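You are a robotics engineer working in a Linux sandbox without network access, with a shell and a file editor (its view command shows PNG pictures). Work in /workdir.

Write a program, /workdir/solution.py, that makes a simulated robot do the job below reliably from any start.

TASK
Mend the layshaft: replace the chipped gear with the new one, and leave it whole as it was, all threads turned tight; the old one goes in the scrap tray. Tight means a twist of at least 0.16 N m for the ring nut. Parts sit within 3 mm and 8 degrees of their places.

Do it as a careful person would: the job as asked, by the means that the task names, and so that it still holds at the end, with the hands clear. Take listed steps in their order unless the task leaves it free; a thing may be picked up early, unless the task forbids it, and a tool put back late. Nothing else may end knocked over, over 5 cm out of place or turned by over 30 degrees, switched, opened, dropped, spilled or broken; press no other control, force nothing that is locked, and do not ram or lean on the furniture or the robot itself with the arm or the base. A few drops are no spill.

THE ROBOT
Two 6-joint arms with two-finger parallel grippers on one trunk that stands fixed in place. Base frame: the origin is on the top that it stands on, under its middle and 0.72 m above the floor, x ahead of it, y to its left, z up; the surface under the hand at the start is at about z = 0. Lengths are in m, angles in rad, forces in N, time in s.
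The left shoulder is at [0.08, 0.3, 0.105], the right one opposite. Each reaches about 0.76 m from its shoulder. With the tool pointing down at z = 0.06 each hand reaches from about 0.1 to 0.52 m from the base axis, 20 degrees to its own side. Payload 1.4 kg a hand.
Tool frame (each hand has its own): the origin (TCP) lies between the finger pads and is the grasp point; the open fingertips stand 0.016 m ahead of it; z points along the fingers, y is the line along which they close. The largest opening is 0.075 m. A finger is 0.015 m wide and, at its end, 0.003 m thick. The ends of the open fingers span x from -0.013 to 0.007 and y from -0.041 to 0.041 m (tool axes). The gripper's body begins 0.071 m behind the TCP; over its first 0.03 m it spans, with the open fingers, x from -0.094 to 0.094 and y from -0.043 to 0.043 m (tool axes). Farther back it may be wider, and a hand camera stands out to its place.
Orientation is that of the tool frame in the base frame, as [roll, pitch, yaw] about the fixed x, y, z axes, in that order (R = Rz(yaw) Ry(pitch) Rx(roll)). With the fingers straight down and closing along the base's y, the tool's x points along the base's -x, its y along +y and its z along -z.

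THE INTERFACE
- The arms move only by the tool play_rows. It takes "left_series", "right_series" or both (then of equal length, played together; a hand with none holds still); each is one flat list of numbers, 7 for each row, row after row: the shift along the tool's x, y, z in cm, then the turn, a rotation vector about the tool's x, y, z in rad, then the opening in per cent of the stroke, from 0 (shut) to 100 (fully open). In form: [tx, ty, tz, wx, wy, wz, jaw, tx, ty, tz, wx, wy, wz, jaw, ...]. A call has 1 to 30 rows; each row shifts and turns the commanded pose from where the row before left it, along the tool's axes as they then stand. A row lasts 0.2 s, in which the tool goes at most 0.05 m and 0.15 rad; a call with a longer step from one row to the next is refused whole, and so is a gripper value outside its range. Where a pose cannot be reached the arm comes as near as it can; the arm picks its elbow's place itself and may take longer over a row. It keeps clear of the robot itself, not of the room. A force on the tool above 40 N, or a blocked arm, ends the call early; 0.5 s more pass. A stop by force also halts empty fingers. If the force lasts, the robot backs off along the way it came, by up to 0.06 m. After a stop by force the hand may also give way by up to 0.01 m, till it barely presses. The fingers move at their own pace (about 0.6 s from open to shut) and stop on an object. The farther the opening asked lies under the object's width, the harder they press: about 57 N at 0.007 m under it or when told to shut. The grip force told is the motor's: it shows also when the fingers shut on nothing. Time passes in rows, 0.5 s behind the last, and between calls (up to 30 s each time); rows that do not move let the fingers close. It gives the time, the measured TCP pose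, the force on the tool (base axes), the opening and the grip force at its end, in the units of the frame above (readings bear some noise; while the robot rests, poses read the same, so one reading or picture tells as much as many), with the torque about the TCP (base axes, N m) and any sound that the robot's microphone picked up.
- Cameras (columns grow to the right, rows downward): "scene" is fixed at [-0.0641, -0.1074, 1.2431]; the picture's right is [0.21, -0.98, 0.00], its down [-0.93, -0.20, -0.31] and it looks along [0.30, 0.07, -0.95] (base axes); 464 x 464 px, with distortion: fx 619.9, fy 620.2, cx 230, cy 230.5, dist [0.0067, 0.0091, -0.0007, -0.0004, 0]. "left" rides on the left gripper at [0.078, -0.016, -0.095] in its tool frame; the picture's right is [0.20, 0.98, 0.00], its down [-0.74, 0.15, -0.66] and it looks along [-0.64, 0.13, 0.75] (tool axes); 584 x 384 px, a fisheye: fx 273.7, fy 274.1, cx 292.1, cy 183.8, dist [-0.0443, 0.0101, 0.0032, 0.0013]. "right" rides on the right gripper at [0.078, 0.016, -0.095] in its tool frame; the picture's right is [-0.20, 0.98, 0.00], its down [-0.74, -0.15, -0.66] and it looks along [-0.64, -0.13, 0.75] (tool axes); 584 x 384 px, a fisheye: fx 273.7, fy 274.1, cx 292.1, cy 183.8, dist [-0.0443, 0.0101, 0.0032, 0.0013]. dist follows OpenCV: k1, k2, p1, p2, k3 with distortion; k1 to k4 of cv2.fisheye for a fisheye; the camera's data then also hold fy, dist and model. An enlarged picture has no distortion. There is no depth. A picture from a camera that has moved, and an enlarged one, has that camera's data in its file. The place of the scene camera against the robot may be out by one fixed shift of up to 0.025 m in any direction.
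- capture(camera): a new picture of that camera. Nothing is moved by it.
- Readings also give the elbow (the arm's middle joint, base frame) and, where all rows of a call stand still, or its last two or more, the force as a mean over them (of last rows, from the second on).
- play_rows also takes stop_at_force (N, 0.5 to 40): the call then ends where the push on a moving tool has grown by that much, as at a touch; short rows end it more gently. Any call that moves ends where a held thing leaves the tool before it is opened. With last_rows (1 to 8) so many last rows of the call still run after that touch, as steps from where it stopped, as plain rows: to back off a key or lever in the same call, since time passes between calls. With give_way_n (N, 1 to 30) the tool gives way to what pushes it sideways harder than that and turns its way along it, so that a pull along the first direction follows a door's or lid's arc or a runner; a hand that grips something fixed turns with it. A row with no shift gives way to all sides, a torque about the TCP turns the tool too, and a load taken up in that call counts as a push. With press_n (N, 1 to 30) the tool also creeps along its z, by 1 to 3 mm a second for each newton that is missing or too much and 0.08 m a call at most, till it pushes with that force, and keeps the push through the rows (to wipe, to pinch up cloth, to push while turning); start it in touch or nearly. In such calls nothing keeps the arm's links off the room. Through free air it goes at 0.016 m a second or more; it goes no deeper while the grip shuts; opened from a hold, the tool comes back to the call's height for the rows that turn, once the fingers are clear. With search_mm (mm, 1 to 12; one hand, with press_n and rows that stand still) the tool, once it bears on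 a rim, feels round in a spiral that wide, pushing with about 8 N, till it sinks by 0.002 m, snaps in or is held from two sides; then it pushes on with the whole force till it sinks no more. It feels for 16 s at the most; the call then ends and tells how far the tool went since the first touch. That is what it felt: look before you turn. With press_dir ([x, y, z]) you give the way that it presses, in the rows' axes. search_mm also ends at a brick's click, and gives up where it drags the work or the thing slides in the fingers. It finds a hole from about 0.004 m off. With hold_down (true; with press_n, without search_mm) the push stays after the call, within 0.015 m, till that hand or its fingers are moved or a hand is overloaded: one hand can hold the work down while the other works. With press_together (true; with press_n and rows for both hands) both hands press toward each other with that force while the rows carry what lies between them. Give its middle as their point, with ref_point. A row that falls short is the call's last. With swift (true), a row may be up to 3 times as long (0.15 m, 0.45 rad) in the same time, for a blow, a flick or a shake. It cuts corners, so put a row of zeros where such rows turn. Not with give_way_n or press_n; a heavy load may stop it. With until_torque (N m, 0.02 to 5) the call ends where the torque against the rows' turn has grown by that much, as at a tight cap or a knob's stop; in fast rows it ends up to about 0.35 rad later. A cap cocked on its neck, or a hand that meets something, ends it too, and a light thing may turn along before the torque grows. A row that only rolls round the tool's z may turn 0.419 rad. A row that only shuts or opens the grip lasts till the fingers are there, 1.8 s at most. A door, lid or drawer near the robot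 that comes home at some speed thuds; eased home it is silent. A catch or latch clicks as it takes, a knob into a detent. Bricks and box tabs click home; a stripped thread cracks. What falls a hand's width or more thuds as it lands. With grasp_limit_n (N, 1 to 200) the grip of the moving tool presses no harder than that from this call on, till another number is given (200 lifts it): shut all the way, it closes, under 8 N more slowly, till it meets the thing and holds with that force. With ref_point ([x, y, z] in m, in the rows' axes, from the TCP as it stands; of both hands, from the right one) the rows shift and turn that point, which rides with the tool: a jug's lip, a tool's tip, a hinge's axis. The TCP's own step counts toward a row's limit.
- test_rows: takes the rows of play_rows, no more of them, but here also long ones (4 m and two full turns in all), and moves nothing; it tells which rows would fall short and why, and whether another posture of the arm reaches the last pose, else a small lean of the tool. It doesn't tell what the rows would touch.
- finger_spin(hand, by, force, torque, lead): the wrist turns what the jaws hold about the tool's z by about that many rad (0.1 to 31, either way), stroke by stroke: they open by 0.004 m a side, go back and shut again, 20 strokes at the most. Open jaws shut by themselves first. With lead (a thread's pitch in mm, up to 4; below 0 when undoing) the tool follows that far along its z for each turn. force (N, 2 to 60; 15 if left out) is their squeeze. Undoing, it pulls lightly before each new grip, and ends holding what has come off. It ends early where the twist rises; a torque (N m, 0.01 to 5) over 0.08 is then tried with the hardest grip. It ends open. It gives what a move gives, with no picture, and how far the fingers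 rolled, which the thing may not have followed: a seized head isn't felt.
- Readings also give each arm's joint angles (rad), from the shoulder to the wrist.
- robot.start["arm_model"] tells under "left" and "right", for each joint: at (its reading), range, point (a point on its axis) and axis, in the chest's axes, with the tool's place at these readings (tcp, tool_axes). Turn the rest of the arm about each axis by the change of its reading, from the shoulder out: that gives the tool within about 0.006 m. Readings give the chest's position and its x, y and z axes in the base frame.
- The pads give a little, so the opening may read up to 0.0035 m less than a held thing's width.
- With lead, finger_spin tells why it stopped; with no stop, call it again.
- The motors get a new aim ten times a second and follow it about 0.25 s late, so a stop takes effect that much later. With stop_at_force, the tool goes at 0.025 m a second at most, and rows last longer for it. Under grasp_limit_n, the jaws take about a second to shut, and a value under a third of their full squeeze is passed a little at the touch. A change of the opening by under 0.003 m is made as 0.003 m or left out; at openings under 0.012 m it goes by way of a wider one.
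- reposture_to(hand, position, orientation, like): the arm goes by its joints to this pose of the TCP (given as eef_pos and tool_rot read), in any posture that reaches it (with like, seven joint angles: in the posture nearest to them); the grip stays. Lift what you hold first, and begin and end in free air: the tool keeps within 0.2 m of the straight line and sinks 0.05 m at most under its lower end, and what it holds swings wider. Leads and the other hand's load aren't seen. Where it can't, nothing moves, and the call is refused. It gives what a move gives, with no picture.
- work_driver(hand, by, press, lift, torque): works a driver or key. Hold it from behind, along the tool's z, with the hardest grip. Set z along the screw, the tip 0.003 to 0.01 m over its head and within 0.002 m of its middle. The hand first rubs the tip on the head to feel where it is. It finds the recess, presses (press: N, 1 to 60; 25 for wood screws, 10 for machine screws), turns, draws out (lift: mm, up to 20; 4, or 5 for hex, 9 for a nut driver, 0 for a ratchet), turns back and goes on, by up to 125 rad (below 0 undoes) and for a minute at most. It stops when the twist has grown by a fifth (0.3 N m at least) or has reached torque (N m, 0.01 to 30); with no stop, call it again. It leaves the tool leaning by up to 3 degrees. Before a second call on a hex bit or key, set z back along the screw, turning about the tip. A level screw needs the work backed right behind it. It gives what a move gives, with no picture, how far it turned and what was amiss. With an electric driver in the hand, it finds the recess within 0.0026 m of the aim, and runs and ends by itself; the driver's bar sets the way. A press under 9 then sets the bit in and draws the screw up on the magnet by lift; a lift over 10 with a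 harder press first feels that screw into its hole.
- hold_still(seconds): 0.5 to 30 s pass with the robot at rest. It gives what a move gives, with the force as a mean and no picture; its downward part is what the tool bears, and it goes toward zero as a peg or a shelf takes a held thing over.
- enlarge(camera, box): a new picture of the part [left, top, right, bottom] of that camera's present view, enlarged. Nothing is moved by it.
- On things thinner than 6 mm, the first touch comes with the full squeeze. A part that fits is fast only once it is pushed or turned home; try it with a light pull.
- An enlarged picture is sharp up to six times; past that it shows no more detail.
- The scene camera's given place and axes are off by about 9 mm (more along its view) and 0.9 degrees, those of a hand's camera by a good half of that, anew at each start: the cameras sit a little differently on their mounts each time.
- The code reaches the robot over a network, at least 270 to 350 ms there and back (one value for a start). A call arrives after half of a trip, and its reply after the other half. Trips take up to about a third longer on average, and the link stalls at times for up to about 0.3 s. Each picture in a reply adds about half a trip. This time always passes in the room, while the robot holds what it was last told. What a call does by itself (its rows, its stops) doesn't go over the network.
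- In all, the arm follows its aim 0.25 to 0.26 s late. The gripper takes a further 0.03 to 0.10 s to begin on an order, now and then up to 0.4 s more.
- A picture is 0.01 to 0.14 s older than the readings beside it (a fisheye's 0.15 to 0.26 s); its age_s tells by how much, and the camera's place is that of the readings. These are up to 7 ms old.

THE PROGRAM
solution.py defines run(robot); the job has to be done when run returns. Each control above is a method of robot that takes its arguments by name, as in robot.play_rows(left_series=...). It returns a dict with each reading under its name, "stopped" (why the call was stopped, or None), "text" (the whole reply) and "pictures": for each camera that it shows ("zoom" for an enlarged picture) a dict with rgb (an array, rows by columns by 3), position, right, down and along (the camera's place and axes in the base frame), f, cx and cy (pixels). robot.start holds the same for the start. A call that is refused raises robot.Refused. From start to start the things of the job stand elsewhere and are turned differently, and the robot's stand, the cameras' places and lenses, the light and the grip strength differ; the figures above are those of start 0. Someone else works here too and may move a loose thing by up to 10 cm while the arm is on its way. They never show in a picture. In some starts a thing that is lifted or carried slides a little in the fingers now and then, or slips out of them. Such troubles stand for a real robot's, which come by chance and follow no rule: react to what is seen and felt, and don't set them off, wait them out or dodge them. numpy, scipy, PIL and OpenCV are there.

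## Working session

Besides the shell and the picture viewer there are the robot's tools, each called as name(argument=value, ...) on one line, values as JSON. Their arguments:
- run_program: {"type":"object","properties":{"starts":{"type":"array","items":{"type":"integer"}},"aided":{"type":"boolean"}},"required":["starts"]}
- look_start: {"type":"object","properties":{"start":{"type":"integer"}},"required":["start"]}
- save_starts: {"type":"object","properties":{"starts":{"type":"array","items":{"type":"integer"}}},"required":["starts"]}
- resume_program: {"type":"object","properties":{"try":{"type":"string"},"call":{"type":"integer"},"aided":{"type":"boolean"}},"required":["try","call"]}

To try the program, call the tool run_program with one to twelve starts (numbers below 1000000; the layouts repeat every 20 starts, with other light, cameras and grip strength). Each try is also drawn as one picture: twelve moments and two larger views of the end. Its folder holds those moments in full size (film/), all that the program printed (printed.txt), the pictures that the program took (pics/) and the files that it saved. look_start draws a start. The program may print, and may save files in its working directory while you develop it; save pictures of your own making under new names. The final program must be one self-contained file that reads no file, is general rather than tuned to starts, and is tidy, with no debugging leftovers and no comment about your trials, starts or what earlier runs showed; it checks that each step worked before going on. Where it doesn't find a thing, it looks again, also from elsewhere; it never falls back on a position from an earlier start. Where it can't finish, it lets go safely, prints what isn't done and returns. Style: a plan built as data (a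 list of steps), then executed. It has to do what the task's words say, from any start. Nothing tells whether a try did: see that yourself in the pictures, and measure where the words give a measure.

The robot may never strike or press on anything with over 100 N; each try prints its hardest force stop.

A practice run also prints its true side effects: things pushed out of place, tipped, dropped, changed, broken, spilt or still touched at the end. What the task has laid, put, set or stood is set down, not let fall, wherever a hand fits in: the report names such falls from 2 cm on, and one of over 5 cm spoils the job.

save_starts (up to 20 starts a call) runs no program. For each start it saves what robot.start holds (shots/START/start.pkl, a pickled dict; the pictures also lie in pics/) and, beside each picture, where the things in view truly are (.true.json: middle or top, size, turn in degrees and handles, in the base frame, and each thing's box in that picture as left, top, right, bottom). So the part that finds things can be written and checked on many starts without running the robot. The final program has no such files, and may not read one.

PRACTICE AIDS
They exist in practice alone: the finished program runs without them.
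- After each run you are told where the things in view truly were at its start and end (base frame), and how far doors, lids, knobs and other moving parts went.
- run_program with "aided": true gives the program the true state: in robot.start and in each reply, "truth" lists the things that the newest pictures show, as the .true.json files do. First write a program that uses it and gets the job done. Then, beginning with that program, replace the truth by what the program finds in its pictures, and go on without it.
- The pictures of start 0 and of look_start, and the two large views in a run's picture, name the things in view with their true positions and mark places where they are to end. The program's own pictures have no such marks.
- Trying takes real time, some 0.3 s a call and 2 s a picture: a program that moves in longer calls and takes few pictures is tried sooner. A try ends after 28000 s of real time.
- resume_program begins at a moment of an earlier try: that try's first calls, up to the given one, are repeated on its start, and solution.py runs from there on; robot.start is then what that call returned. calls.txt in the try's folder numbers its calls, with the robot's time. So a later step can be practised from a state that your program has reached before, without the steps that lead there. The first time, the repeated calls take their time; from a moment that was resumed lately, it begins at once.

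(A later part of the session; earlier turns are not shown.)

```bash
cd /workdir; cat dev/p3_hand.py
```

```text
# ---------------------------------------------------------------- the arms

STROKE = 75 * MM
WORK_BOX = [172, 0, 412, 240]
CLEAR_HEIGHT = 138 * MM
JOINT_MARGIN = 0.03


class Link:
    """The robot with its newest readings."""

    def __init__(self, robot):
        self.robot, self.readings = robot, robot.start

    def call(self, control, **arguments):
        self.readings = {**self.readings, **getattr(self.robot, control)(**arguments)}
        return self.readings


class Hand:
    """One arm, moved by the true pose of its tool in the shaft's frame."""

    def __init__(self, link, side):
        self.link, self.side = link, side
        self.sign = 1 if side == "left" else -1
        start = link.robot.start
        self.chain = Chain(start["arm_model"][side], np.array(start["chest position"]))
        told = pose(start[side + "_eef_pos"],
                    Rotation.from_euler("xyz", start[side + "_tool_rot"]).as_matrix())
        self.lens = View(start["pictures"][side])
        self.mount = inverse(told) @ self.lens.told
        self.base = np.eye(4)
        self.offsets, self.tip, self.fix = np.zeros(6), np.zeros(3), np.zeros(6)
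        self.jaw = STROKE
        self.aim = self.home = self.joints
        self.load, self.held = None, None

    def read(self, name):
        return np.array(self.link.readings[f"{self.side}_{name}"])

    @property
    def joints(self):
        return self.read("joint angles")[Chain.JOINTS]

    @property
    def width(self):
        return float(self.read("width"))

    @property
    def tool(self):
        return self.tool_at(self.joints)

    @property
    def camera(self):
        return self.tool @ self.mount

    @property
    def foot(self):
        return apply(self.base, self.chain.points[0]) * [1, 1, 0]

    def tool_at(self, joints):
        frame = self.base @ self.chain.forward(joints + self.offsets) @ pose(self.tip)
        return displaced(frame, self.fix)

    def bearing(self, position):
        """The direction from the arm's foot to a position."""
        away = np.asarray(position) - self.foot
        return np.arctan2(away[1], away[0])

    def solve(self, goal, margin=0.0):
        """Joint readings for a tool pose; None if it is out of reach."""
        seed = self.chain.home.copy()
        outward = self.bearing(goal[:3, 3])
        seed[0] = self.chain.axes[0, 2] * wrap(outward - heading(self.base @ pose(
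            rotation=pointing(0))))
        seed[5] = self.chain.axes[5, 2] * wrap(heading(goal) - outward)
        joints = self.chain.solve(
            inverse(self.base) @ displaced(goal, -self.fix) @ pose(-self.tip), seed)
        if joints is None or joints[2] < 0.3 + 4 * margin:
            return None
        joints -= self.offsets
        low, high = self.chain.limits.T
        return joints if np.all((joints > low + margin) & (joints < high - margin)) else None

    def reaches(self, *goals):
        return all(self.solve(goal, JOINT_MARGIN) is not None for goal in goals)

    def rows(self, path):
        """Rows that lead through these joint angles, with the present opening."""
        rows, opening = [], float(np.clip(100 * self.jaw / STROKE, 0, 100))
        for start, end in zip(path, path[1:]):
            for pieces in range(1, 100):
                frames = [self.chain.forward(q) for q in np.linspace(start, end, pieces + 1)]
                steps = [inverse(a) @ b for a, b in zip(frames, frames[1:])]
                steps = np.array([np.r_[s[:3, 3] * 100, turn_vector(s[:3, :3])] for s in steps])
                if (np.linalg.norm(steps.reshape(-1, 2, 3), axis=2) < [4.5, 0.145]).all():
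                    break
            rows += [np.round(step, 6).tolist() + [opening] for step in steps]
        return rows

    def play(self, path, **options):
        """Follows a path of joint angles; gives the reason if the robot stopped short."""
        rows, stopped = self.rows(path), None
        for first in range(0, len(rows), 30):
            series = {self.side + "_series": sum(rows[first:first + 30], [])}
            stopped = self.link.call("play_rows", **series, **options)["stopped"]
            if stopped:
                break
        self.aim = path[-1]
        if stopped:
            passed = np.vstack([np.linspace(a, b, 6) for a, b in zip(path, path[1:])])
            tool = self.tool
            self.aim = min(passed, key=lambda joints: np.linalg.norm(
                difference(self.tool_at(joints), tool) * [1, 1, 1, 0.1, 0.1, 0.1]))
        if self.load and not self.grips(self.load):
            part, self.load = self.load, None
            raise Trouble(f"the {part.name} slipped out of the fingers")
        return stopped

    def move(self, *goals, pace=30 * MM, bound=False, **options):
        """Goes straight from goal to goal, by pace in each row.

        A free hand starts from where it is, which takes out its lag. One that is bound to
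        the work starts from where it was last sent, so that its push does not add up.
        """
        path = [self.aim if bound else self.joints]
        frame = self.tool_at(path[0])
        for goal in goals:
            gap = difference(goal, frame)
            pieces = int(max(np.linalg.norm(gap[:3]) / pace, np.linalg.norm(gap[3:]) / 0.13)) + 1
            stops = [self.solve(displaced(frame, gap * (k + 1) / pieces)) for k in range(pieces)]
            if stops[-1] is None:
                raise Trouble(f"the {self.side} hand does not reach a pose")
            path += [joints for joints in stops if joints is not None]
            frame = goal
        return self.play(path, **options)

    def aloft(self, tool):
        """The pose over this one in which the fingers pass the shaft, leaning as it needs."""
        tips = tool @ pose(UP * TIP_AHEAD)
        tips[2, 3] = max(tips[2, 3], CLEAR_HEIGHT)
        for extra in np.arange(0, 46, 2) * DEG:
            raised = tips @ twist([0, 0, 0, 0, -extra, 0]) @ pose(-UP * TIP_AHEAD)
            if self.reaches(raised):
                return raised
        raise Trouble(f"the {self.side} hand cannot be raised there")

    def travel(self, goal):
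        """Goes up, across and down to the goal."""
        over = [self.aloft(self.tool), self.aloft(goal)]
        if np.linalg.norm((goal - self.tool)[:2, 3]) < 20 * MM:
            over = []
        if self.move(*over, goal):
            raise Trouble(f"the {self.side} hand was stopped on its way")

    def settle(self, goal):
        """Takes out what lag is left, where it is more than the joints' friction explains."""
        for _ in range(2):
            if np.linalg.norm(difference(goal, self.tool)[:3]) > 2 * MM:
                self.move(goal)

    def set_jaw(self, width, **options):
        self.jaw = min(width, STROKE)
        self.play([self.aim, self.aim], **options)

    def grips(self, part):
        return abs(self.width - part.diameter + MM) < 4 * MM

    def look(self, box=None):
        if box is None:
            return View(self.link.call("capture", camera=self.side)["pictures"][self.side])
        return View(self.link.call("enlarge", camera=self.side, box=box)["pictures"]["zoom"])

    def look_at(self, point, radius):
        """An enlarged picture of what lies within this radius of a point."""
        point = apply(inverse(self.camera), point)
        half = int(np.clip(self.lens.focal[0] * radius / np.linalg.norm(point), 40, 150))
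        last = np.array(self.lens.image.shape[1::-1]) - 2 * half
        corner = np.clip(self.lens.project(point) - half, 0, last).astype(int)
        return self.look([*corner.tolist(), *(corner + 2 * half).tolist()])

    def believe(self, camera):
        """Takes this camera pose as the true one here and near by."""
        self.fix = np.zeros(6)
        self.fix = difference(camera @ inverse(self.mount), self.tool)

    def sight(self):
        """Corrects the hand's pose by a picture of the plate."""
        view = self.look(WORK_BOX)
        for reaches in ((10, 4, 3), (30, 15, 6, 3)):
            camera, agreeing = fit_plate(view, self.camera, reaches)
            if agreeing >= 50:
                self.believe(camera)
                return view
        raise Trouble(f"the {self.side} hand does not see the plate")

    def calibrate(self, sightings):
        """Fits the joints' zeros and the arm's place to the sightings of the plate."""
        base = self.base
        spread = np.r_[[3 * DEG] * 6, 30 * MM, 30 * MM, MM, 5 * DEG, [MM] * 3]
        noise = np.r_[[0.7 * MM] * 3, [0.25 * DEG] * 3]

        def adopt(x):
            self.offsets, self.base, self.tip = x[:6], upright(x[6:9], x[9]) @ base, x[10:]
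            self.base[2, 3], self.fix = x[8], np.zeros(6)

        def residuals(x):
            adopt(x)
            return np.concatenate([difference(camera @ inverse(self.mount), self.tool_at(joints))
                                   / noise for joints, camera in sightings] + [x / spread])

        fit = least_squares(residuals, np.zeros(13), x_scale=spread, loss="soft_l1", f_scale=2)
        adopt(fit.x)
        return np.sqrt(np.mean(fit.fun[:-13] ** 2))
```

```bash
cd /workdir; cat dev/p4_job.py
```

```text
# ---------------------------------------------------------------- gripping

ALIKE = 0.3
GRIP_FORCE = 40
PAD = 13 * MM
MAT_TOP = 14 * MM
MAT_SPOTS = np.array([[-60, 170], [10, 170], [-60, 240], [10, 240], [75, 205], [-25, 305],
                      [45, 305]]) * MM
LOOKOUTS = np.array(list(product((60, -70), range(-340, 341, 136)))) * MM
LEANS = np.arange(0, 33, 2) * DEG
THREAD_PITCH = 1.25 * MM
SWING = 60 * DEG


def gripping(frame, yaw, lean):
    """The tool's pose for holding a level part by its rim, the fingertips just over its foot."""
    rotation = pointing(yaw, lean)
    height = 2 * MM + (TIP_AHEAD - PAD) * np.cos(lean) + 6 * MM * np.sin(lean)
    return pose(frame[:3, 3] + UP * height - rotation @ (UP * PAD), rotation)


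def gripper_hull(opening):
    """Points on the outside of the fingers and the gripper's body."""
    finger = np.array([[-5, 3, 16], [6, 3, 16], [-15, 7, 3], [7, 7, 3], [-30, 14, -24], [7, 14, -24]])
    finger = finger * MM + [0, opening / 2, 0]
    body = np.array(list(product(np.linspace(-94, 94, 9), (-50, -25, 0, 25, 50), (-71, -101))))
    return np.vstack([finger, finger * [1, -1, 1], body * MM])


def distance_to_block(points, frame, half_sides, rounding, top):
    beyond = np.abs(apply(inverse(frame), points)[:, :2]) - half_sides
    aside = np.linalg.norm(np.maximum(beyond, 0), axis=1) - rounding
    return np.hypot(np.maximum(aside, 0), np.maximum(points[:, 2] - top, 0))


def tilt(frame):
    return np.arccos(np.clip(frame[2, 2], -1, 1))


def on_shaft(frame):
    return np.linalg.norm(frame[:2, 3]) < 6 * MM


def seated(part):
    return np.linalg.norm(part.frame[:3, 3] - UP * part.seat) < 2.2 * MM and tilt(part.frame) < 4 * DEG


def resting(hand, part, held, position):
    """The pose of a held part at a position that turns the wrist least; on the shaft, in mesh."""
    yaw = hand.bearing(position) - heading(inverse(held))
    if part.teeth and on_shaft(pose(position)):
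        yaw -= wrap(yaw - SPLINE_YAW, SPLINE_PITCH)
    return upright(position, yaw)


def at_height(frame, z):
    return shifted(frame, UP * (z - frame[2, 3]))


# ---------------------------------------------------------------- the job

class Job:
    """What is known of the bench, and the steps that work on it."""

    def __init__(self, robot):
        link = Link(robot)
        self.hands = {side: Hand(link, side) for side in ("left", "right")}
        self.parts = layshaft_parts()
        self.parts["new gear"].frame = None
        self.tray = None
        self.busy = None

    def use(self, hand):
        """Sends the other hand home before this one works."""
        if self.busy not in (None, hand):
            self.park()
        self.busy = hand
        return hand

    def nearest_hand(self, position):
        return min(self.hands.values(), key=lambda hand: np.linalg.norm(hand.foot[:2] - position[:2]))

    # Looking

    def survey(self, side):
        """Finds the plate with one hand and calibrates that arm and its camera on it."""
        hand = self.use(self.hands[side])
        hand.set_jaw(STROKE)
        for x, y, yaw in ((0.25, 0.16, -55), (0.2, 0.1, -25), (0.3, 0.18, -80)):
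            hand.travel(hand.base @ pose([x, y * hand.sign, 0.2],
                                         pointing(yaw * DEG * hand.sign, 18 * DEG)))
            view = hand.look()
            plate = find_plate(view, hand.camera, apply(hand.base, [0.25, 0, 0]))
            if plate is not None:
                camera, agreeing = fit_plate(view, inverse(plate) @ hand.camera, (20, 10, 4, 2))
                if agreeing >= 40:
                    break
        else:
            raise Trouble("the shaft's plate is not in sight")
        hand.base = inverse(plate) @ hand.base
        hand.believe(camera)
        views, sightings = [], []
        for roll, height in ((0, 162), (50, 155), (25, 142), (-25, 142), (-50, 155), (0, 138)):
            yaw = hand.bearing(np.zeros(3)) + roll * DEG * hand.sign
            hand.move(hand.aloft(pose(UP * height * MM, pointing(yaw)) @ pose(-UP * TIP_AHEAD)))
            views.append(hand.look(WORK_BOX))
            camera, agreeing = fit_plate(views[-1], hand.camera, (40, 25, 15, 6, 3))
            if agreeing >= 60:
                sightings.append((hand.joints, camera))
                hand.believe(camera)
        if len(sightings) < 4:
            raise Trouble("the shaft's plate is seen too poorly")
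        hand.mount, agreeing = fit_mount(views, hand.mount, hand.width)
        if agreeing < 0.3 or hand.calibrate(sightings) > 2.5:
            raise Trouble(f"the {side} arm's pictures and readings do not agree")
        hand.sight()

    def examine(self, hand, part, guess, reach=8 * MM, depth=3 * MM, tilts=(0,)):
        """The part's pose from a close look at where it is thought to be, or None."""
        view = hand.look_at(apply(guess, UP * part.height / 2), part.diameter / 2 + reach + 4 * MM)
        camera = hand.camera
        ray = unit(guess[:3, 3] - camera[:3, 3])
        guesses = [inverse(camera) @ displaced(guess, np.r_[ray * step, hand.tool[:3, 1] * angle])
                   for step in np.arange(-depth, depth + MM, 3 * MM) for angle in tilts]
        score, frame = find_part(view, part, guesses, reach)
        return camera @ frame if score > ALIKE else None

    def lookouts(self, near, hand=None):
        """Pictures of the bench: first of the place near, then of all others."""
        for spot in sorted([near[:2], *LOOKOUTS], key=lambda spot: np.linalg.norm(spot - near[:2])):
            looker = hand or self.nearest_hand(spot)
            away = np.r_[spot, 0] - looker.foot
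            distance = np.linalg.norm(away)
            if distance < 0.55:
                tips = looker.foot + unit(away) * np.clip(distance - 0.04, 0.16, 0.38) + UP * 0.15
                view_pose = pose(tips, pointing(looker.bearing(tips), 8 * DEG))
                self.use(looker).travel(looker.aloft(view_pose @ pose(-UP * TIP_AHEAD)))
                yield looker, looker.look(), np.r_[spot, 0]

    def search(self, part, near):
        """Looks over the bench for a loose part."""
        part.frame = None
        others = [other.frame[:3, 3] for other in self.parts.values()
                  if other.frame is not None and not on_shaft(other.frame)]
        for hand, view, spot in self.lookouts(near):
            camera = hand.camera
            found = [(score, camera @ frame) for z in (0, MAT_TOP, PLATE_TOP) for score, frame in
                     search_plane(view, inverse(camera) @ pose(spot + UP * z), part, 0.16, MM)]
            tried = list(others)
            for score, guess in sorted(found, key=lambda candidate: -candidate[0])[:6]:
                if score < 0.15 or any(np.linalg.norm(guess[:3, 3] - t) < 20 * MM for t in tried):
                    continue
                tried.append(guess[:3, 3])
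                part.frame = self.examine(hand, part, guess, depth=9 * MM)
                if part.frame is not None:
                    return
        raise Trouble(f"the {part.name} is nowhere to be seen")

    def search_tray(self, hand=None):
        near = self.tray[:3, 3] if self.tray is not None else self.hands["right"].foot * [-0.1, 0.7, 0]
        for looker, view, spot in self.lookouts(near, hand):
            self.tray = find_tray(view, looker.camera, spot)
            if self.tray is not None:
                return
        raise Trouble("the scrap tray is nowhere to be seen")

    def regard(self, hand):
        """Measures how the part sits in the fingers."""
        part, guess = hand.load, hand.tool @ hand.held
        frame = self.examine(hand, part, guess, 5 * MM)
        if frame is None:
            frame = self.examine(hand, part, guess, 12 * MM, 6 * MM, np.arange(-24, 25, 8) * DEG)
        if frame is None:
            raise Trouble(f"the {part.name} is not seen in the fingers")
        part.frame, hand.held = frame, inverse(hand.tool) @ frame

    # Handling

    def clearance(self, tool, part):
        """How far the gripper, open for this part, stays from everything else."""
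        points = apply(tool, gripper_hull(part.diameter + 14 * MM))
        blocks = [(np.eye(4), PLATE_HALF + 8 * MM, 0, PLATE_TOP), (np.eye(4), 0, 29 * MM, SHAFT_TOP)]
        if self.tray is not None:
            blocks.append((self.tray, TRAY_HALF, 0, TRAY_RIM))
        blocks += [(other.frame, 0, other.diameter / 2, other.frame[2, 3] + other.height)
                   for other in self.parts.values() if other is not part and other.frame is not None]
        under = tool[None, :3, 3] * [1, 1, 0]
        return min((distance_to_block(points, *block).min() for block in blocks
                    if distance_to_block(under, *block)[0] > 0), default=1.0)

    def choose_grip(self, part, position):
        """The hand, yaw and lean that best take the part from its place to the position."""
        options = []
        for hand, lean, roll in product(self.hands.values(), LEANS, np.arange(-90, 91, 10) * DEG):
            yaw = hand.bearing(part.frame[:3, 3]) + roll
            start = gripping(part.frame, yaw, lean)
            held = inverse(start) @ upright(part.frame[:3, 3], heading(part.frame))
            end = resting(hand, part, held, position) @ inverse(held)
            cost = (lean + 0.1 * abs(roll) + 0.4 * abs(wrap(heading(end) - hand.bearing(position)))
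                    + 40 * max(0, 15 * MM - self.clearance(start, part))
                    + 2 * DEG * (hand is not self.busy))
            options.append((cost, hand, yaw, lean, start, end))
        for _, hand, yaw, lean, *ends in sorted(options, key=lambda option: option[0]):
            tops = [at_height(end, CLEAR_HEIGHT + TIP_AHEAD + 2 * MM) if on_shaft(shifted(
                end, end[:3, 2] * PAD)) else shifted(end, UP * 35 * MM) for end in ends]
            if hand.reaches(*tops, *ends):
                return hand, yaw, lean
        raise Trouble(f"no hand reaches both the {part.name} and its place")

    def fetch(self, part, position):
        """Takes a part from wherever it is, in a grip fit for the position; gives the hand."""
        if part.frame is None:
            self.search(part, self.hands["right"].foot * [-0.1, 0.35, 0])
        hand, yaw, lean = self.choose_grip(part, position)
        self.use(hand).jaw = STROKE
        grip = gripping(part.frame, yaw, lean)
        mounted = on_shaft(part.frame)
        hand.travel(hand.aloft(grip) if mounted else shifted(grip, UP * 30 * MM))
        if mounted:
            hand.sight()
        frame = self.examine(hand, part, part.frame, 12 * MM, 6 * MM)
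        if frame is None:
            self.search(part, part.frame[:3, 3])
            return self.fetch(part, position)
        part.frame = frame
        grip = gripping(at_height(np.eye(4), frame[2, 3]) if mounted else frame, yaw, lean)
        hand.jaw = min(part.diameter + 14 * MM, STROKE)
        hand.settle(at_height(grip, hand.tool[2, 3]))
        hand.move(shifted(grip, UP * 14 * MM), pace=10 * MM)
        hand.move(grip, pace=3 * MM, stop_at_force=12)
        hand.settle(grip)
        hand.set_jaw(0, grasp_limit_n=GRIP_FORCE)
        if not hand.grips(part):
            raise Trouble(f"the fingers missed the {part.name}")
        hand.load, hand.held = part, inverse(hand.tool) @ frame
        if mounted:
            self.slide(hand, at_height(grip @ hand.held, CLEAR_HEIGHT - 2 * MM))
        else:
            hand.move(shifted(grip, UP * 25 * MM), pace=8 * MM, bound=True)
        self.regard(hand)
        return hand

    def slide(self, hand, goal):
        """Takes the held part along the shaft to the goal, rocking it where it catches."""
        part, grip = hand.load, inverse(hand.held)
        way = np.sign(goal[2, 3] - (hand.tool @ hand.held)[2, 3])
        for rocking in (1.0, 1.5, 2.0, 2.5, 3.0, 0):
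            hand.move(shifted(goal, UP * way * 2 * MM) @ grip, pace=3 * MM, bound=True,
                      stop_at_force=12)
            z = (hand.tool @ hand.held)[2, 3]
            if way * (goal[2, 3] - z) < 0.8 * MM:
                return
            phases = np.linspace(0, 4 * np.pi, 25)
            sizes = rocking * np.sin(phases / 4)
            hand.move(*(displaced(at_height(goal, z + way * 2.5 * MM), np.r_[
                size * MM * np.cos(phase), size * MM * np.sin(phase), 0, 0, 0,
                size * 4 * DEG * np.sin(phase / 2) * bool(part.teeth)]) @ grip
                for size, phase in zip(sizes, phases)), bound=True)
        raise Trouble(f"the {part.name} catches on the shaft")

    def release(self, hand):
        """Opens the fingers, draws them up and looks how the part was left."""
        part, hand.load = hand.load, None
        guess = hand.tool @ hand.held
        hand.set_jaw(part.diameter + 10 * MM)
        tool = hand.tool_at(hand.aim)
        mounted = on_shaft(guess)
        hand.move(hand.aloft(tool) if mounted else shifted(tool, UP * 30 * MM), pace=10 * MM,
                  bound=True)
        hand.set_jaw(STROKE)
        if mounted:
            hand.sight()
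        part.frame = guess
        frame = self.examine(hand, part, guess)
        if frame is None:
            raise Trouble(f"the {part.name} is not where it was left")
        part.frame = frame

    def set_down(self, hand, position):
        part = hand.load
        hand.travel(resting(hand, part, hand.held, position + UP * 30 * MM) @ inverse(hand.held))
        self.regard(hand)
        goal = resting(hand, part, hand.held, position) @ inverse(hand.held)
        hand.move(shifted(goal, UP * 10 * MM), pace=6 * MM)
        for _ in range(2):
            hand.move(shifted(goal, -UP * 5 * MM), pace=2 * MM, stop_at_force=7)
            if hand.tool[2, 3] < goal[2, 3] + 4 * MM:
                return self.release(hand)
        raise Trouble(f"something lies where the {part.name} was to go")

    def centre(self, hand):
        """Brings the held part over the shaft, level and in mesh; gives its pose when seated."""
        part, hover = hand.load, UP * (SHAFT_TOP + 6 * MM - hand.load.seat)
        goal = resting(hand, part, hand.held, UP * part.seat)
        hand.travel(hand.aloft(shifted(goal, hover) @ inverse(hand.held)))
        for _ in range(4):
            hand.sight()
            self.regard(hand)
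            goal = resting(hand, part, hand.held, UP * part.seat)
            miss = np.abs(difference(shifted(goal, hover), part.frame))
            if (miss < [MM, MM, 2.5 * MM, DEG, DEG, 2 * DEG]).all():
                break
            hand.move(shifted(goal, hover) @ inverse(hand.held), pace=3 * MM)
        return goal

    # The steps

    def free_spot(self):
        lying = [part.frame[:2, 3] for part in self.parts.values() if part.frame is not None]
        return next(np.r_[spot, MAT_TOP] for spot in MAT_SPOTS
                    if all(np.linalg.norm(spot - other) > 60 * MM for other in lying))

    def set_aside(self, name):
        part, spot = self.parts[name], self.free_spot()
        self.set_down(self.busy if self.busy.load is part else self.fetch(part, spot), spot)

    def scrap(self, name):
        part = self.parts[name]
        self.search_tray()
        hand = self.fetch(part, self.tray[:3, 3] + UP * TRAY_FLOOR)
        self.search_tray(hand)
        self.set_down(hand, self.tray[:3, 3] + UP * TRAY_FLOOR)

    def mount(self, name):
        part = self.parts[name]
        hand = self.fetch(part, UP * part.seat)
        self.slide(hand, self.centre(hand))
        self.release(hand)
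        if not seated(part):
            raise Trouble(f"the {name} does not sit in its place")

    def stance(self, nut):
        """The hand for the nut and its pose for any height of the nut and roll of the wrist."""
        for lean, hand in product(LEANS, self.hands.values()):
            def grip(z, roll):
                return gripping(pose(UP * z), hand.bearing(np.zeros(3)) + roll, lean)
            if hand.reaches(*(grip(SHAFT_TOP + 2 * MM, roll) for roll in (-SWING, 0, SWING))):
                return self.use(hand), grip
        raise Trouble(f"no hand can turn the {nut.name}")

    def unscrew(self, name):
        nut = self.parts[name]
        hand, grip = self.stance(nut)
        swing = np.linspace(-SWING, SWING, 17)
        rise = THREAD_PITCH * (swing + SWING) / (2 * np.pi)
        hand.jaw = nut.diameter + 12 * MM
        hand.travel(hand.aloft(grip(nut.seat, -SWING)))
        for stroke in range(36):
            if stroke % 3 == 0:
                hand.sight()
                frame = self.examine(hand, nut, nut.frame, 5 * MM)
                if frame is None:
                    raise Trouble(f"the {name} is not seen on the shaft")
                nut.frame = at_height(np.eye(4), max(frame[2, 3], nut.seat))
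            z = nut.frame[2, 3]
            hand.move(grip(z, -SWING), pace=5 * MM)
            hand.settle(grip(z, -SWING))
            hand.set_jaw(0, grasp_limit_n=GRIP_FORCE if stroke else 60)
            if not hand.grips(nut):
                raise Trouble(f"the fingers missed the {name}")
            held = inverse(hand.tool) @ nut.frame
            hand.move(*map(grip, z + rise, swing), bound=True)
            z += rise[-1]
            nut.frame = pose(UP * z)
            if z > nut.seat + 4 * MM:
                before = hand.tool[2, 3]
                hand.move(grip(z + 4.5 * MM, SWING), pace=2 * MM, bound=True)
                if hand.tool[2, 3] - before > 2.8 * MM:
                    hand.load, hand.held = nut, held
                    hand.move(hand.aloft(grip(z, SWING)), pace=3 * MM, bound=True, stop_at_force=15)
                    return self.regard(hand)
                hand.move(grip(z, SWING), bound=True)
            hand.set_jaw(nut.diameter + 10 * MM)
            hand.move(*(grip(z, roll) for roll in swing[::-1]))
        raise Trouble(f"the {name} does not come off")

    def park(self):
        hand, self.busy = self.busy, None
        hand.jaw = STROKE
        hand.travel(hand.tool_at(hand.home))
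```

```bash
cd /workdir; cat dev/x_common.py dev/x4.py dev/x5.py dev/x6.py dev/lg.py
```

```text
import pickle, os, sys, traceback
np.set_printoptions(precision=2,suppress=True,linewidth=200)
K=np.array([1e3,1e3,1e3,1/DEG,1/DEG,1/DEG])
LOG=[];NCALL=[0]
def rec(tag,hand,view,**kw):
    LOG.append(dict(tag=tag,call=NCALL[0],side=hand.side,q=hand.joints,width=hand.width,cam=hand.camera,mount=hand.mount,rgb=view.image.astype(np.uint8),focal=view.focal,centre=view.centre,fisheye=view.fisheye,truth=hand.link.readings.get('truth'),**kw))
def say(tag,hand,st=None):
    T=hand.tool
    print('  ',NCALL[0],tag,hand.side[0],'p',(T@pose(UP*TIP_AHEAD))[:3,3]*1e3,'yaw %.0f ln %.0f'%(heading(T)/DEG,180-tilt(T)/DEG),'lag',difference(hand.tool_at(hand.aim),T)*K,'F',hand.read('force'),'Mz',hand.read('wrist_torque')[2],'w %.1f'%(hand.width*1e3),hand.read('grasp_force'),(st or '')[:110],hand.link.readings.get('sound') or '')
_call=Link.call
def call(self,control,**a):
    NCALL[0]+=1;return _call(self,control,**a)
Link.call=call
_play=Hand.play
def play(self,path,**o):
    st='EXC'
    try:
        st=_play(self,path,**o);return st
    finally:
        f=sys._getframe(1);names=[]
        while f and len(names)<3: names.append(f.f_code.co_name);f=f.f_back
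        say('/'.join(n for n in names[::-1] if n!='move'),self,st or (self.link.readings.get('stopped') if st=='EXC' else None))
Hand.play=play
_look=Hand.look
def look(self,box=None):
    v=_look(self,box);f=sys._getframe(1)
    if f.f_code.co_name=='look_at': f=f.f_back
    rec(f.f_code.co_name,self,v,part=getattr(f.f_locals.get('part'),'name',None),guess=f.f_locals.get('guess'));return v
Hand.look=look
_fp=fit_plate
def fit_plate(view,camera,reaches):
    c,n=_fp(view,camera,reaches);print('    #%d plate'%(len(LOG)-1),n,difference(c,camera)*K);return c,n
_fm=fit_mount
def fit_mount(v,m,w):
    m2,ok=_fm(v,m,w);print('    mount',difference(m2,m)*K,'%.2f'%ok);return m2,ok
_cal=Hand.calibrate
def calibrate(self,s):
    r=_cal(self,s);print('    calib %.2f'%r,self.offsets/DEG,self.tip*1e3,self.base[:3,3]*1e3);return r
Hand.calibrate=calibrate
_find=find_part
def find_part(view,part,guesses,reach):
    s,f=_find(view,part,guesses,reach);d=LOG[-1];W=d['cam']@f;d['found']=(s,f)
    T=d['truth'] or [];sh=[t for t in T if t['name']=='splined shaft'];nm={'bearing':'shaft bearing','spacer':'bronze spacer'}.get(part.name,part.name)
    if sh: ORIGIN[:]=sh[0]['centre'][:2]
    tr=[(np.r_[np.array(t['centre'][:2])-ORIGIN,t['centre'][2]-part.height/2]*1e3,t['yaw'],t['tilt']) for t in T if t['name']==nm and t['centre'][2]!=.063]
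    print('    #%d %s %.2f'%(len(LOG)-1,part.name,s),W[:3,3]*1e3,'tilt',W[:2,2]/DEG,'yaw %.1f'%(heading(W)/DEG),'in tool',(d['mount']@f)[:3,3]*1e3,'true',*(tr[0] if tr else ()));return s,f
ORIGIN=np.zeros(2)
_ft=find_tray
def find_tray(v,c,n):
    t=_ft(v,c,n);print('    #%d tray'%(len(LOG)-1),None if t is None else (t[:2,3]*1e3,round(heading(t)/DEG)));return t
STATES={}
def snapshot(job):
    links=[h.link for h in job.hands.values()]
    for h in job.hands.values(): h.link=None
    def plain(o): return o
    d=dict(hands={s:{**{k:v for k,v in h.__dict__.items() if k not in('chain','lens','load')},'chain':h.chain.__dict__,'lens':h.lens.__dict__,'load':h.load and h.load.name} for s,h in job.hands.items()},parts={n:p.frame for n,p in job.parts.items()},rest={k:v for k,v in job.__dict__.items() if k not in('hands','parts','busy')},busy=job.busy and job.busy.side)
    STATES[NCALL[0]]=pickle.dumps(d)
    for h,l in zip(job.hands.values(),links): h.link=l
def dump():
    pickle.dump(LOG,open('log.pkl','wb'));pickle.dump(STATES,open('state.pkl','wb'))
def restore(robot,run,call):
    d=pickle.loads(pickle.load(open(f'/workdir/runs/{run}/state.pkl','rb'))[call]);NCALL[0]=call
    job=Job.__new__(Job);link=Link(robot);job.parts=layshaft_parts();job.hands={}
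    for n,f in d['parts'].items(): job.parts[n].frame=f
    for s,v in d['hands'].items():
        h=Hand.__new__(Hand);h.__dict__.update(v);h.link=link;h.load=job.parts.get(v['load'])
        h.chain=Chain.__new__(Chain);h.chain.__dict__.update(v['chain']);h.lens=View.__new__(View);h.lens.__dict__.update(v['lens']);job.hands[s]=h
    job.__dict__.update(d['rest']);job.busy=job.hands.get(d['busy']);return job
def steps(job,plan):
    try:
        for step,*a in plan:
            snapshot(job);print('STEP',NCALL[0],step.__name__,*a);step(job,*a)
    finally:
        snapshot(job);print('END',NCALL[0]);dump();print('.\n'*1500)
def run(robot):
    steps(Job(robot),[(Job.survey,'right'),(Job.survey,'left'),(Job.unscrew,'ring nut'),(Job.set_aside,'ring nut'),(Job.set_aside,'bearing'),(Job.set_aside,'small gear'),(Job.set_aside,'spacer'),(Job.scrap,'chipped gear'),(Job.mount,'new gear'),(Job.mount,'spacer'),(Job.mount,'small gear'),(Job.mount,'bearing')])
def tr(h):
    h.look([280,170,300,190])
    print('      TRUE',[(t['centre'],t['yaw'],t['tilt']) for t in h.link.readings['truth'] if t['name'] in('ring nut','splined shaft')])
def run(robot):
    job=restore(robot,'012_start3',454)
    def start(job):
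        nut=job.parts['ring nut']
        hand=job.fetch(nut,UP*nut.seat)
        goal=job.centre(hand)
    def thread(job):
        nut=job.parts['ring nut'];hand=job.busy
        goal=resting(hand,nut,hand.held,UP*nut.seat);g=inverse(hand.held)
        def at(z,roll): return upright(UP*z,heading(goal)+roll)@g
        hand.move(*[at(.131,r) for r in np.linspace(0,SWING,9)])
        hand.sight();job.regard(hand)
        hand.move(at(.129,SWING))
        hand.move(at(.115,SWING),pace=1.5*MM,bound=True,stop_at_force=9);tr(hand)
        hand.sight();job.regard(hand)
        z=nut.frame[2,3]
        swing=np.linspace(SWING,-SWING,17);fall=THREAD_PITCH*(swing-SWING)/(2*np.pi)
        hand.move(*map(at,z-2*MM+fall,swing),bound=True);tr(hand)
        hand.move(at(z+4*MM,-SWING),pace=2*MM,bound=True);tr(hand)
        hand.move(at(z,-SWING),pace=2*MM,bound=True)
        hand.load=None
        _,grip=job.stance(nut)
        for k in range(4):
            hand.set_jaw(nut.diameter+10*MM)
            hand.move(*(grip(z,r) for r in swing[::-1]))
            hand.sight();f=job.examine(hand,nut,pose(UP*z),5*MM)
            hand.settle(grip(z,SWING))
            hand.set_jaw(0,grasp_limit_n=25)
            hand.move(*map(grip,z-1*MM+fall,swing),bound=True,until_torque=0.25);tr(hand)
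            z+=fall[-1]
        nut.frame=pose(UP*z)
    steps(job,[(start,),(thread,)])
def tr(h):
    h.look([280,170,300,190])
    print('      TRUE',[(t['centre'],t['yaw'],t['tilt']) for t in h.link.readings['truth'] if t['name'] in('ring nut','splined shaft','shaft bearing')])
def run(robot):
    job=restore(robot,'013_start3',523)
    def thread(job):
        nut=job.parts['ring nut'];hand,grip=job.stance(nut)
        swing=np.linspace(SWING,-SWING,17);fall=THREAD_PITCH*(swing-SWING)/(2*np.pi)
        z=nut.frame[2,3]
        for k in range(13):
            hand.set_jaw(nut.diameter+10*MM)
            hand.move(*(grip(z,r) for r in swing[::-1]))
            if k%3==0: hand.sight();f=job.examine(hand,nut,pose(UP*z),5*MM);z=max(f[2,3],nut.seat)
            hand.settle(grip(z,SWING))
            hand.set_jaw(0,grasp_limit_n=25)
            st=hand.move(*map(grip,z+fall,swing),bound=True,until_torque=0.25);tr(hand)
            z=max(z+fall[-1],nut.seat)
            if st: print(st);break
        hand.set_jaw(nut.diameter+10*MM)
        hand.move(*(grip(z,r) for r in swing[::-1]))
        nut.frame=pose(UP*z)
    def curve(job):
        nut=job.parts['ring nut'];hand,grip=job.stance(nut);z=nut.seat
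        for rep in range(2):
            hand.sight();hand.settle(grip(z,SWING))
            hand.set_jaw(0,grasp_limit_n=200)
            for r in np.arange(54,-61,-6):
                hand.move(grip(z,r*DEG),bound=True);tr(hand)
                if hand.link.readings.get('sound'): return
            hand.set_jaw(nut.diameter+10*MM)
            hand.move(*(grip(z,r) for r in np.linspace(-SWING,SWING,17)))
    steps(job,[(thread,),(curve,)])
import pickle,sys,glob,json,time
exec(open('/workdir/dev/p1_geo.py').read()+open('/workdir/dev/p2_vis.py').read()+open('/workdir/dev/p2b_parts.py').read())
np.set_printoptions(precision=2,suppress=True,linewidth=200)
K=np.array([1e3,1e3,1e3,1/DEG,1/DEG,1/DEG])
def getlog(run):
    L=pickle.load(open(f'/workdir/runs/{run}/log.pkl','rb'))
    for d in L:
        v=View.__new__(View);v.image=d['rgb'].astype(np.float32);v.focal=d['focal'];v.centre=d['centre'];v.fisheye=d['fisheye'];d['v']=v
    return L
def draw(v,uv,col=(255,0,255),s=1,im=None):
    if im is None: im=cv2.resize(v.image.astype(np.uint8),None,fx=s,fy=s,interpolation=cv2.INTER_CUBIC)
    for u in uv:
        if np.isfinite(u).all():
            x,y=np.round((u+.5)*s-.5).astype(int)
            if 0<=x<im.shape[1] and 0<=y<im.shape[0]: im[y:y+(s>1)+1,x:x+(s>1)+1]=col
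    return im
def show(ims,cols=3,name='/workdir/m0.png'):
    ims=[np.nan_to_num(i).astype(np.uint8) for i in ims]
    h=max(i.shape[0] for i in ims);w=max(i.shape[1] for i in ims)
    ims=[np.pad(i if i.ndim==3 else i[...,None].repeat(3,2),((0,h-i.shape[0]),(0,w-i.shape[1]),(0,0))) for i in ims]
    cols=min(cols,len(ims))
    while len(ims)%cols: ims.append(ims[0]*0)
    cv2.imwrite(name,np.vstack([np.hstack(ims[i:i+cols]) for i in range(0,len(ims),cols)])[...,::-1])
```

```bash
cd /workdir; grep -v '^\.$' runs/013_start3/printed.txt | cut -c1-220 | head -110
```

```text
STEP 454 start
   455 fetch/travel l p [-62.7  170.14  48.47] yaw -22 ln 4 lag [ 1.83 -0.3  -1.88 -0.05 -0.48 -0.1 ] F [ 0.5 -0.7  1.7] Mz 0.02 w 74.8 0.1  
    #0 ring nut 0.57 [-60.43 168.76  13.82] tilt [ 0.97 -1.09] yaw 82.0 in tool [-0.49 -0.33 50.75] true [-61.  168.   14.5] -26.0 0
   457 fetch/settle l p [-60.81 168.89  46.94] yaw -23 ln 4 lag [ 0.53 -0.24  1.54  0.08 -0.16  0.01] F [-3.8  1.  -0.8] Mz 0.0 w 41.8 0.2  
   458 start/fetch l p [-59.19 167.74  32.04] yaw -23 ln 4 lag [-0.92  0.96 -1.8  -0.07  0.46  0.1 ] F [-0.2  0.9  2. ] Mz -0.03 w 41.8 0.0  
   459 start/fetch l p [-60.09 168.81  16.  ] yaw -22 ln 4 lag [-0.09 -0.08  0.24 -0.18  0.2  -0.07] F [ 0.2 -0.5  2.2] Mz -0.02 w 41.8 0.1  
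   460 start/fetch/set_jaw l p [-60.55 168.61  15.35] yaw -22 ln 4 lag [ 0.25  0.13  0.88 -0.23 -0.22 -0.06] F [-3.3  0.2  0.4] Mz -0.01 w 26.7 32.4  
   461 start/fetch l p [-59.71 168.31  39.32] yaw -23 ln 4 lag [-0.57  0.43  1.91 -0.21 -0.16 -0.01] F [-0.3 -0.2 -3.8] Mz 0.02 w 26.7 33.3  
    #1 ring nut 0.52 [-59.27 168.16  37.68] tilt [ 0.9  -0.96] yaw 82.0 in tool [-0.36  0.03 17.67] true [-59.  168.   37.5] -27.0 0
   463 centre/travel l p [ -1.06   0.8  138.83] yaw -44 ln 6 lag [ 0.82 -0.53 -0.82  0.27  0.47 -0.46] F [-4.7  4.3 -3.8] Mz -0.01 w 26.7 32.7  
    #2 plate 143 [-0.95 -0.26  0.2  -0.01 -0.25  0.07]
    #3 ring nut 0.47 [ -0.74   0.02 137.32] tilt [-0.91  0.23] yaw 60.6 in tool [-0.76  0.11 18.12] true [ -1.    0.  137.5] -48.0 1
   466 start/centre l p [  0.13   1.58 133.43] yaw -45 ln 5 lag [-0.9  -0.93  0.61 -0.25 -0.12  0.13] F [-3.5  2.8 -0.1] Mz 0.08 w 26.7 33.1  
    #4 plate 150 [ 0.05 -0.45  0.22 -0.1   0.13 -0.16]
    #5 ring nut 0.45 [  0.48   0.19 131.55] tilt [0.79 0.69] yaw 59.8 in tool [-0.71  0.07 18.08] true [  0.    0.  131.5] -49.0 1
STEP 468 thread
   469 steps/thread l p [  0.07  -2.02 132.31] yaw 15 ln 4 lag [-1.03  1.59  0.7   0.33 -0.51  0.62] F [ 2.5 -2.9  1.7] Mz -0.04 w 26.7 32.5  
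    #6 plate 154 [ 0.74  0.98 -0.21 -0.36 -0.02 -0.13]
    #7 ring nut 0.51 [  1.95  -1.42 129.59] tilt [0.44 0.5 ] yaw 119.3 in tool [-0.93  0.15 18.36] true [  1.   -2.  130.5] 11.0 0
   472 steps/thread l p [ -0.53   0.55 131.26] yaw 16 ln 5 lag [-0.3  -0.82 -0.24 -0.16 -0.05 -0.08] F [ 4.2 -3.5  1.5] Mz -0.05 w 26.7 32.7  
   473 steps/thread l p [ -2.26   0.82 127.7 ] yaw 16 ln 5 lag [ 1.5  -1.18 -0.03  0.15  0.22 -0.02] F [ 0.9 -0.1  1.5] Mz 0.0 w 26.7 33.4 stopped in row 7 (left hand): the force on the tool changed by as much as was ask
      TRUE [([0.319, 0.052, 0.132], 12.0, 1), ([0.32, 0.05, 0.069], -90.0, 0)]
    #9 plate 150 [ 1.18  1.01  0.13 -0.01 -0.05  0.29]
    #10 ring nut 0.51 [ -0.23   2.63 125.7 ] tilt [-0.45 -0.35] yaw 120.4 in tool [-0.85  0.15 18.27] true [ -1.    2.  126.5] 12.0 1
   478 steps/thread l p [  1.16   0.29 123.76] yaw -104 ln 5 lag [-0.86  0.62  1.54 -0.12  0.53 -0.87] F [ 6.5 -5.9  2.2] Mz 0.07 w 27.0 33.1  
      TRUE [([0.32, 0.05, 0.127], -108.0, 0), ([0.32, 0.05, 0.069], -90.0, 0)]
   480 steps/thread l p [  0.71   0.56 125.5 ] yaw -104 ln 4 lag [-0.58  0.41  6.21 -0.37 -0.06 -0.85] F [ -5.8   7.9 -19.5] Mz 0.02 w 26.7 32.7  
      TRUE [([0.32, 0.05, 0.127], -108.0, 0), ([0.32, 0.05, 0.069], -90.0, 0)]
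   482 steps/thread l p [  1.03   0.2  124.5 ] yaw -104 ln 4 lag [-0.85  0.73  3.21 -0.19  0.09 -0.86] F [ 8.3 -7.1  0.3] Mz 0.03 w 26.7 32.8  
   483 steps/thread/set_jaw l p [  1.99   0.19 124.87] yaw -103 ln 5 lag [-1.79  0.71  2.84 -0.11  0.17 -0.97] F [-0.8  1.7 -2.4] Mz 0.03 w 37.7 0.0  
   485 steps/thread l p [ -3.3    1.45 129.8 ] yaw 15 ln 2 lag [ 3.37 -1.36 -1.89 -0.26 -0.1   0.86] F [ 0.8 -0.8 -0.5] Mz -0.05 w 37.7 0.0  
    #13 plate 165 [-0.93 -1.66 -0.57  0.14  0.07 -0.21]
    #14 ring nut 0.48 [ -0.08  -0.07 121.3 ] tilt [ 1.1  -0.85] yaw -0.0 in tool [-3.77 -0.97 24.06] true [  0.    0.  121.5] -108.0 0
   488 thread/settle l p [  0.4    0.88 128.84] yaw 15 ln 2 lag [-0.25 -0.86 -0.93  0.03  0.15  0.15] F [-3.5  1.8 -1.8] Mz -0.07 w 37.7 0.1  
   489 steps/thread/set_jaw l p [  0.53  -0.17 128.89] yaw 16 ln 2 lag [-0.39  0.13 -0.98  0.25  0.13 -0.25] F [ 3.7 -4.1  2.9] Mz -0.01 w 26.7 20.8  
   491 steps/thread l p [  0.63  -2.12 128.6 ] yaw -104 ln 3 lag [-0.58  1.8  -2.1   0.76  0.27 -0.74] F [-3.8  4.7 -2.6] Mz 0.08 w 26.7 20.4  
      TRUE [([0.32, 0.05, 0.126], 134.0, 0), ([0.32, 0.05, 0.069], -90.0, 0)]
   493 steps/thread/set_jaw l p [  0.62  -1.66 128.77] yaw -104 ln 2 lag [-0.63  1.46 -2.27  0.37  0.03 -0.52] F [-3.9  3.4 -3.1] Mz 0.03 w 37.7 0.0  
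   495 steps/thread l p [ -1.61   0.33 125.75] yaw 15 ln 2 lag [ 1.69 -0.18  1.74 -0.48 -0.1   0.66] F [ 4.2 -4.6  2.9] Mz -0.07 w 37.7 0.2  
    #16 plate 165 [ 0.12  0.11 -0.23  0.01 -0.04 -0.02]
    #17 ring nut 0.49 [ -0.07  -0.31 120.93] tilt [0.67 0.1 ] yaw 0.0 in tool [-0.93 -1.09 20.67] true [  0.    0.  120.5] 134.0 0
   498 thread/settle l p [  0.91   2.03 125.95] yaw 16 ln 2 lag [-0.78 -1.94  1.54 -0.2   0.09 -0.11] F [ 0.9 -2.2 -0.2] Mz -0.04 w 37.7 0.0  
   499 thread/settle l p [  1.22   0.14 129.34] yaw 16 ln 2 lag [-1.03 -0.15 -1.85  0.15  0.33 -0.4 ] F [-4.7  3.7 -2.6] Mz 0.0 w 37.7 0.0  
   500 steps/thread/set_jaw l p [  1.5   -0.56 129.66] yaw 16 ln 2 lag [-1.31  0.51 -2.17  0.28  0.3  -0.39] F [-4.6  3.6 -0.3] Mz 0.05 w 26.7 21.6  
   502 steps/thread l p [  0.22  -3.16 128.69] yaw -103 ln 3 lag [-0.2   2.84 -2.61  0.77  0.18 -0.89] F [ 4.2 -4.4  5.2] Mz 0.03 w 26.7 21.7  
      TRUE [([0.32, 0.05, 0.126], 16.0, 0), ([0.32, 0.05, 0.069], -90.0, 0)]
   504 steps/thread/set_jaw l p [  0.37  -3.33 128.92] yaw -103 ln 3 lag [-0.33  3.   -2.84  0.82  0.21 -0.89] F [ 0.1 -0.8  0. ] Mz -0.02 w 37.7 0.1  
   506 steps/thread l p [ -1.23   2.41 125.23] yaw 15 ln 2 lag [ 1.24 -2.23  1.84 -0.56 -0.32  0.92] F [ 5.3 -4.3  2.6] Mz -0.05 w 37.7 0.1  
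    #19 plate 163 [-0.29 -0.07  0.19 -0.07  0.08 -0.05]
    #20 ring nut 0.49 [ -0.32  -0.36 120.93] tilt [1.25 0.35] yaw 0.0 in tool [-0.49 -2.8  20.35] true [  0.    0.  120.5] 16.0 0
   509 thread/settle l p [ -0.48   0.07 127.59] yaw 16 ln 2 lag [ 0.57 -0.03 -0.52 -0.04 -0.06 -0.17] F [ 3.5 -3.   1.6] Mz -0.03 w 37.7 0.1  
   510 steps/thread/set_jaw l p [  1.97   0.13 128.28] yaw 16 ln 2 lag [-1.83 -0.19 -1.2   0.35  0.14 -0.51] F [ 2.8 -4.8  2.7] Mz 0.03 w 27.0 21.2  
   512 steps/thread l p [  0.78  -2.39 127.81] yaw -104 ln 3 lag [-0.74  2.08 -2.15  0.73  0.24 -0.67] F [ 3.7 -5.8  6.5] Mz 0.08 w 27.0 21.9  
      TRUE [([0.32, 0.05, 0.125], -104.0, 0), ([0.32, 0.05, 0.069], -90.0, 0)]
   514 steps/thread/set_jaw l p [  0.78  -2.39 127.81] yaw -104 ln 3 lag [-0.74  2.08 -2.15  0.73  0.24 -0.67] F [ 0.4 -1.3  1.2] Mz 0.01 w 38.0 0.0  
   516 steps/thread l p [ -0.6    2.32 124.11] yaw 15 ln 2 lag [ 0.63 -2.04  2.55 -0.9  -0.27  0.68] F [ 5.7 -4.4  2.3] Mz -0.05 w 38.0 0.0  
    #22 plate 162 [-0.16  0.06  0.43 -0.04  0.01  0.  ]
    #23 ring nut 0.48 [ -0.03  -0.11 120.13] tilt [ 0.98 -0.34] yaw -0.0 in tool [ 0.05 -2.61 20.34] true [  0.    0.  119.5] -104.0 0
   519 thread/settle l p [ -0.16   1.63 126.81] yaw 16 ln 2 lag [ 0.2  -1.56 -0.15 -0.12 -0.2  -0.17] F [-0.2  0.  -2.1] Mz -0.03 w 38.0 0.1  
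   520 steps/thread/set_jaw l p [  1.18  -0.62 127.29] yaw 16 ln 2 lag [-1.    0.58 -0.63  0.3   0.29 -0.46] F [-2.8  2.5 -0.4] Mz -0.01 w 26.7 21.5  
   522 steps/thread l p [  0.5   -2.22 126.61] yaw -103 ln 3 lag [-0.57  1.91 -1.37  0.73 -0.18 -1.12] F [ 5.8 -5.6  1.9] Mz 0.04 w 26.7 21.5  
      TRUE [([0.32, 0.05, 0.125], 137.0, 0), ([0.32, 0.05, 0.069], -90.0, 0)]
END 523
```

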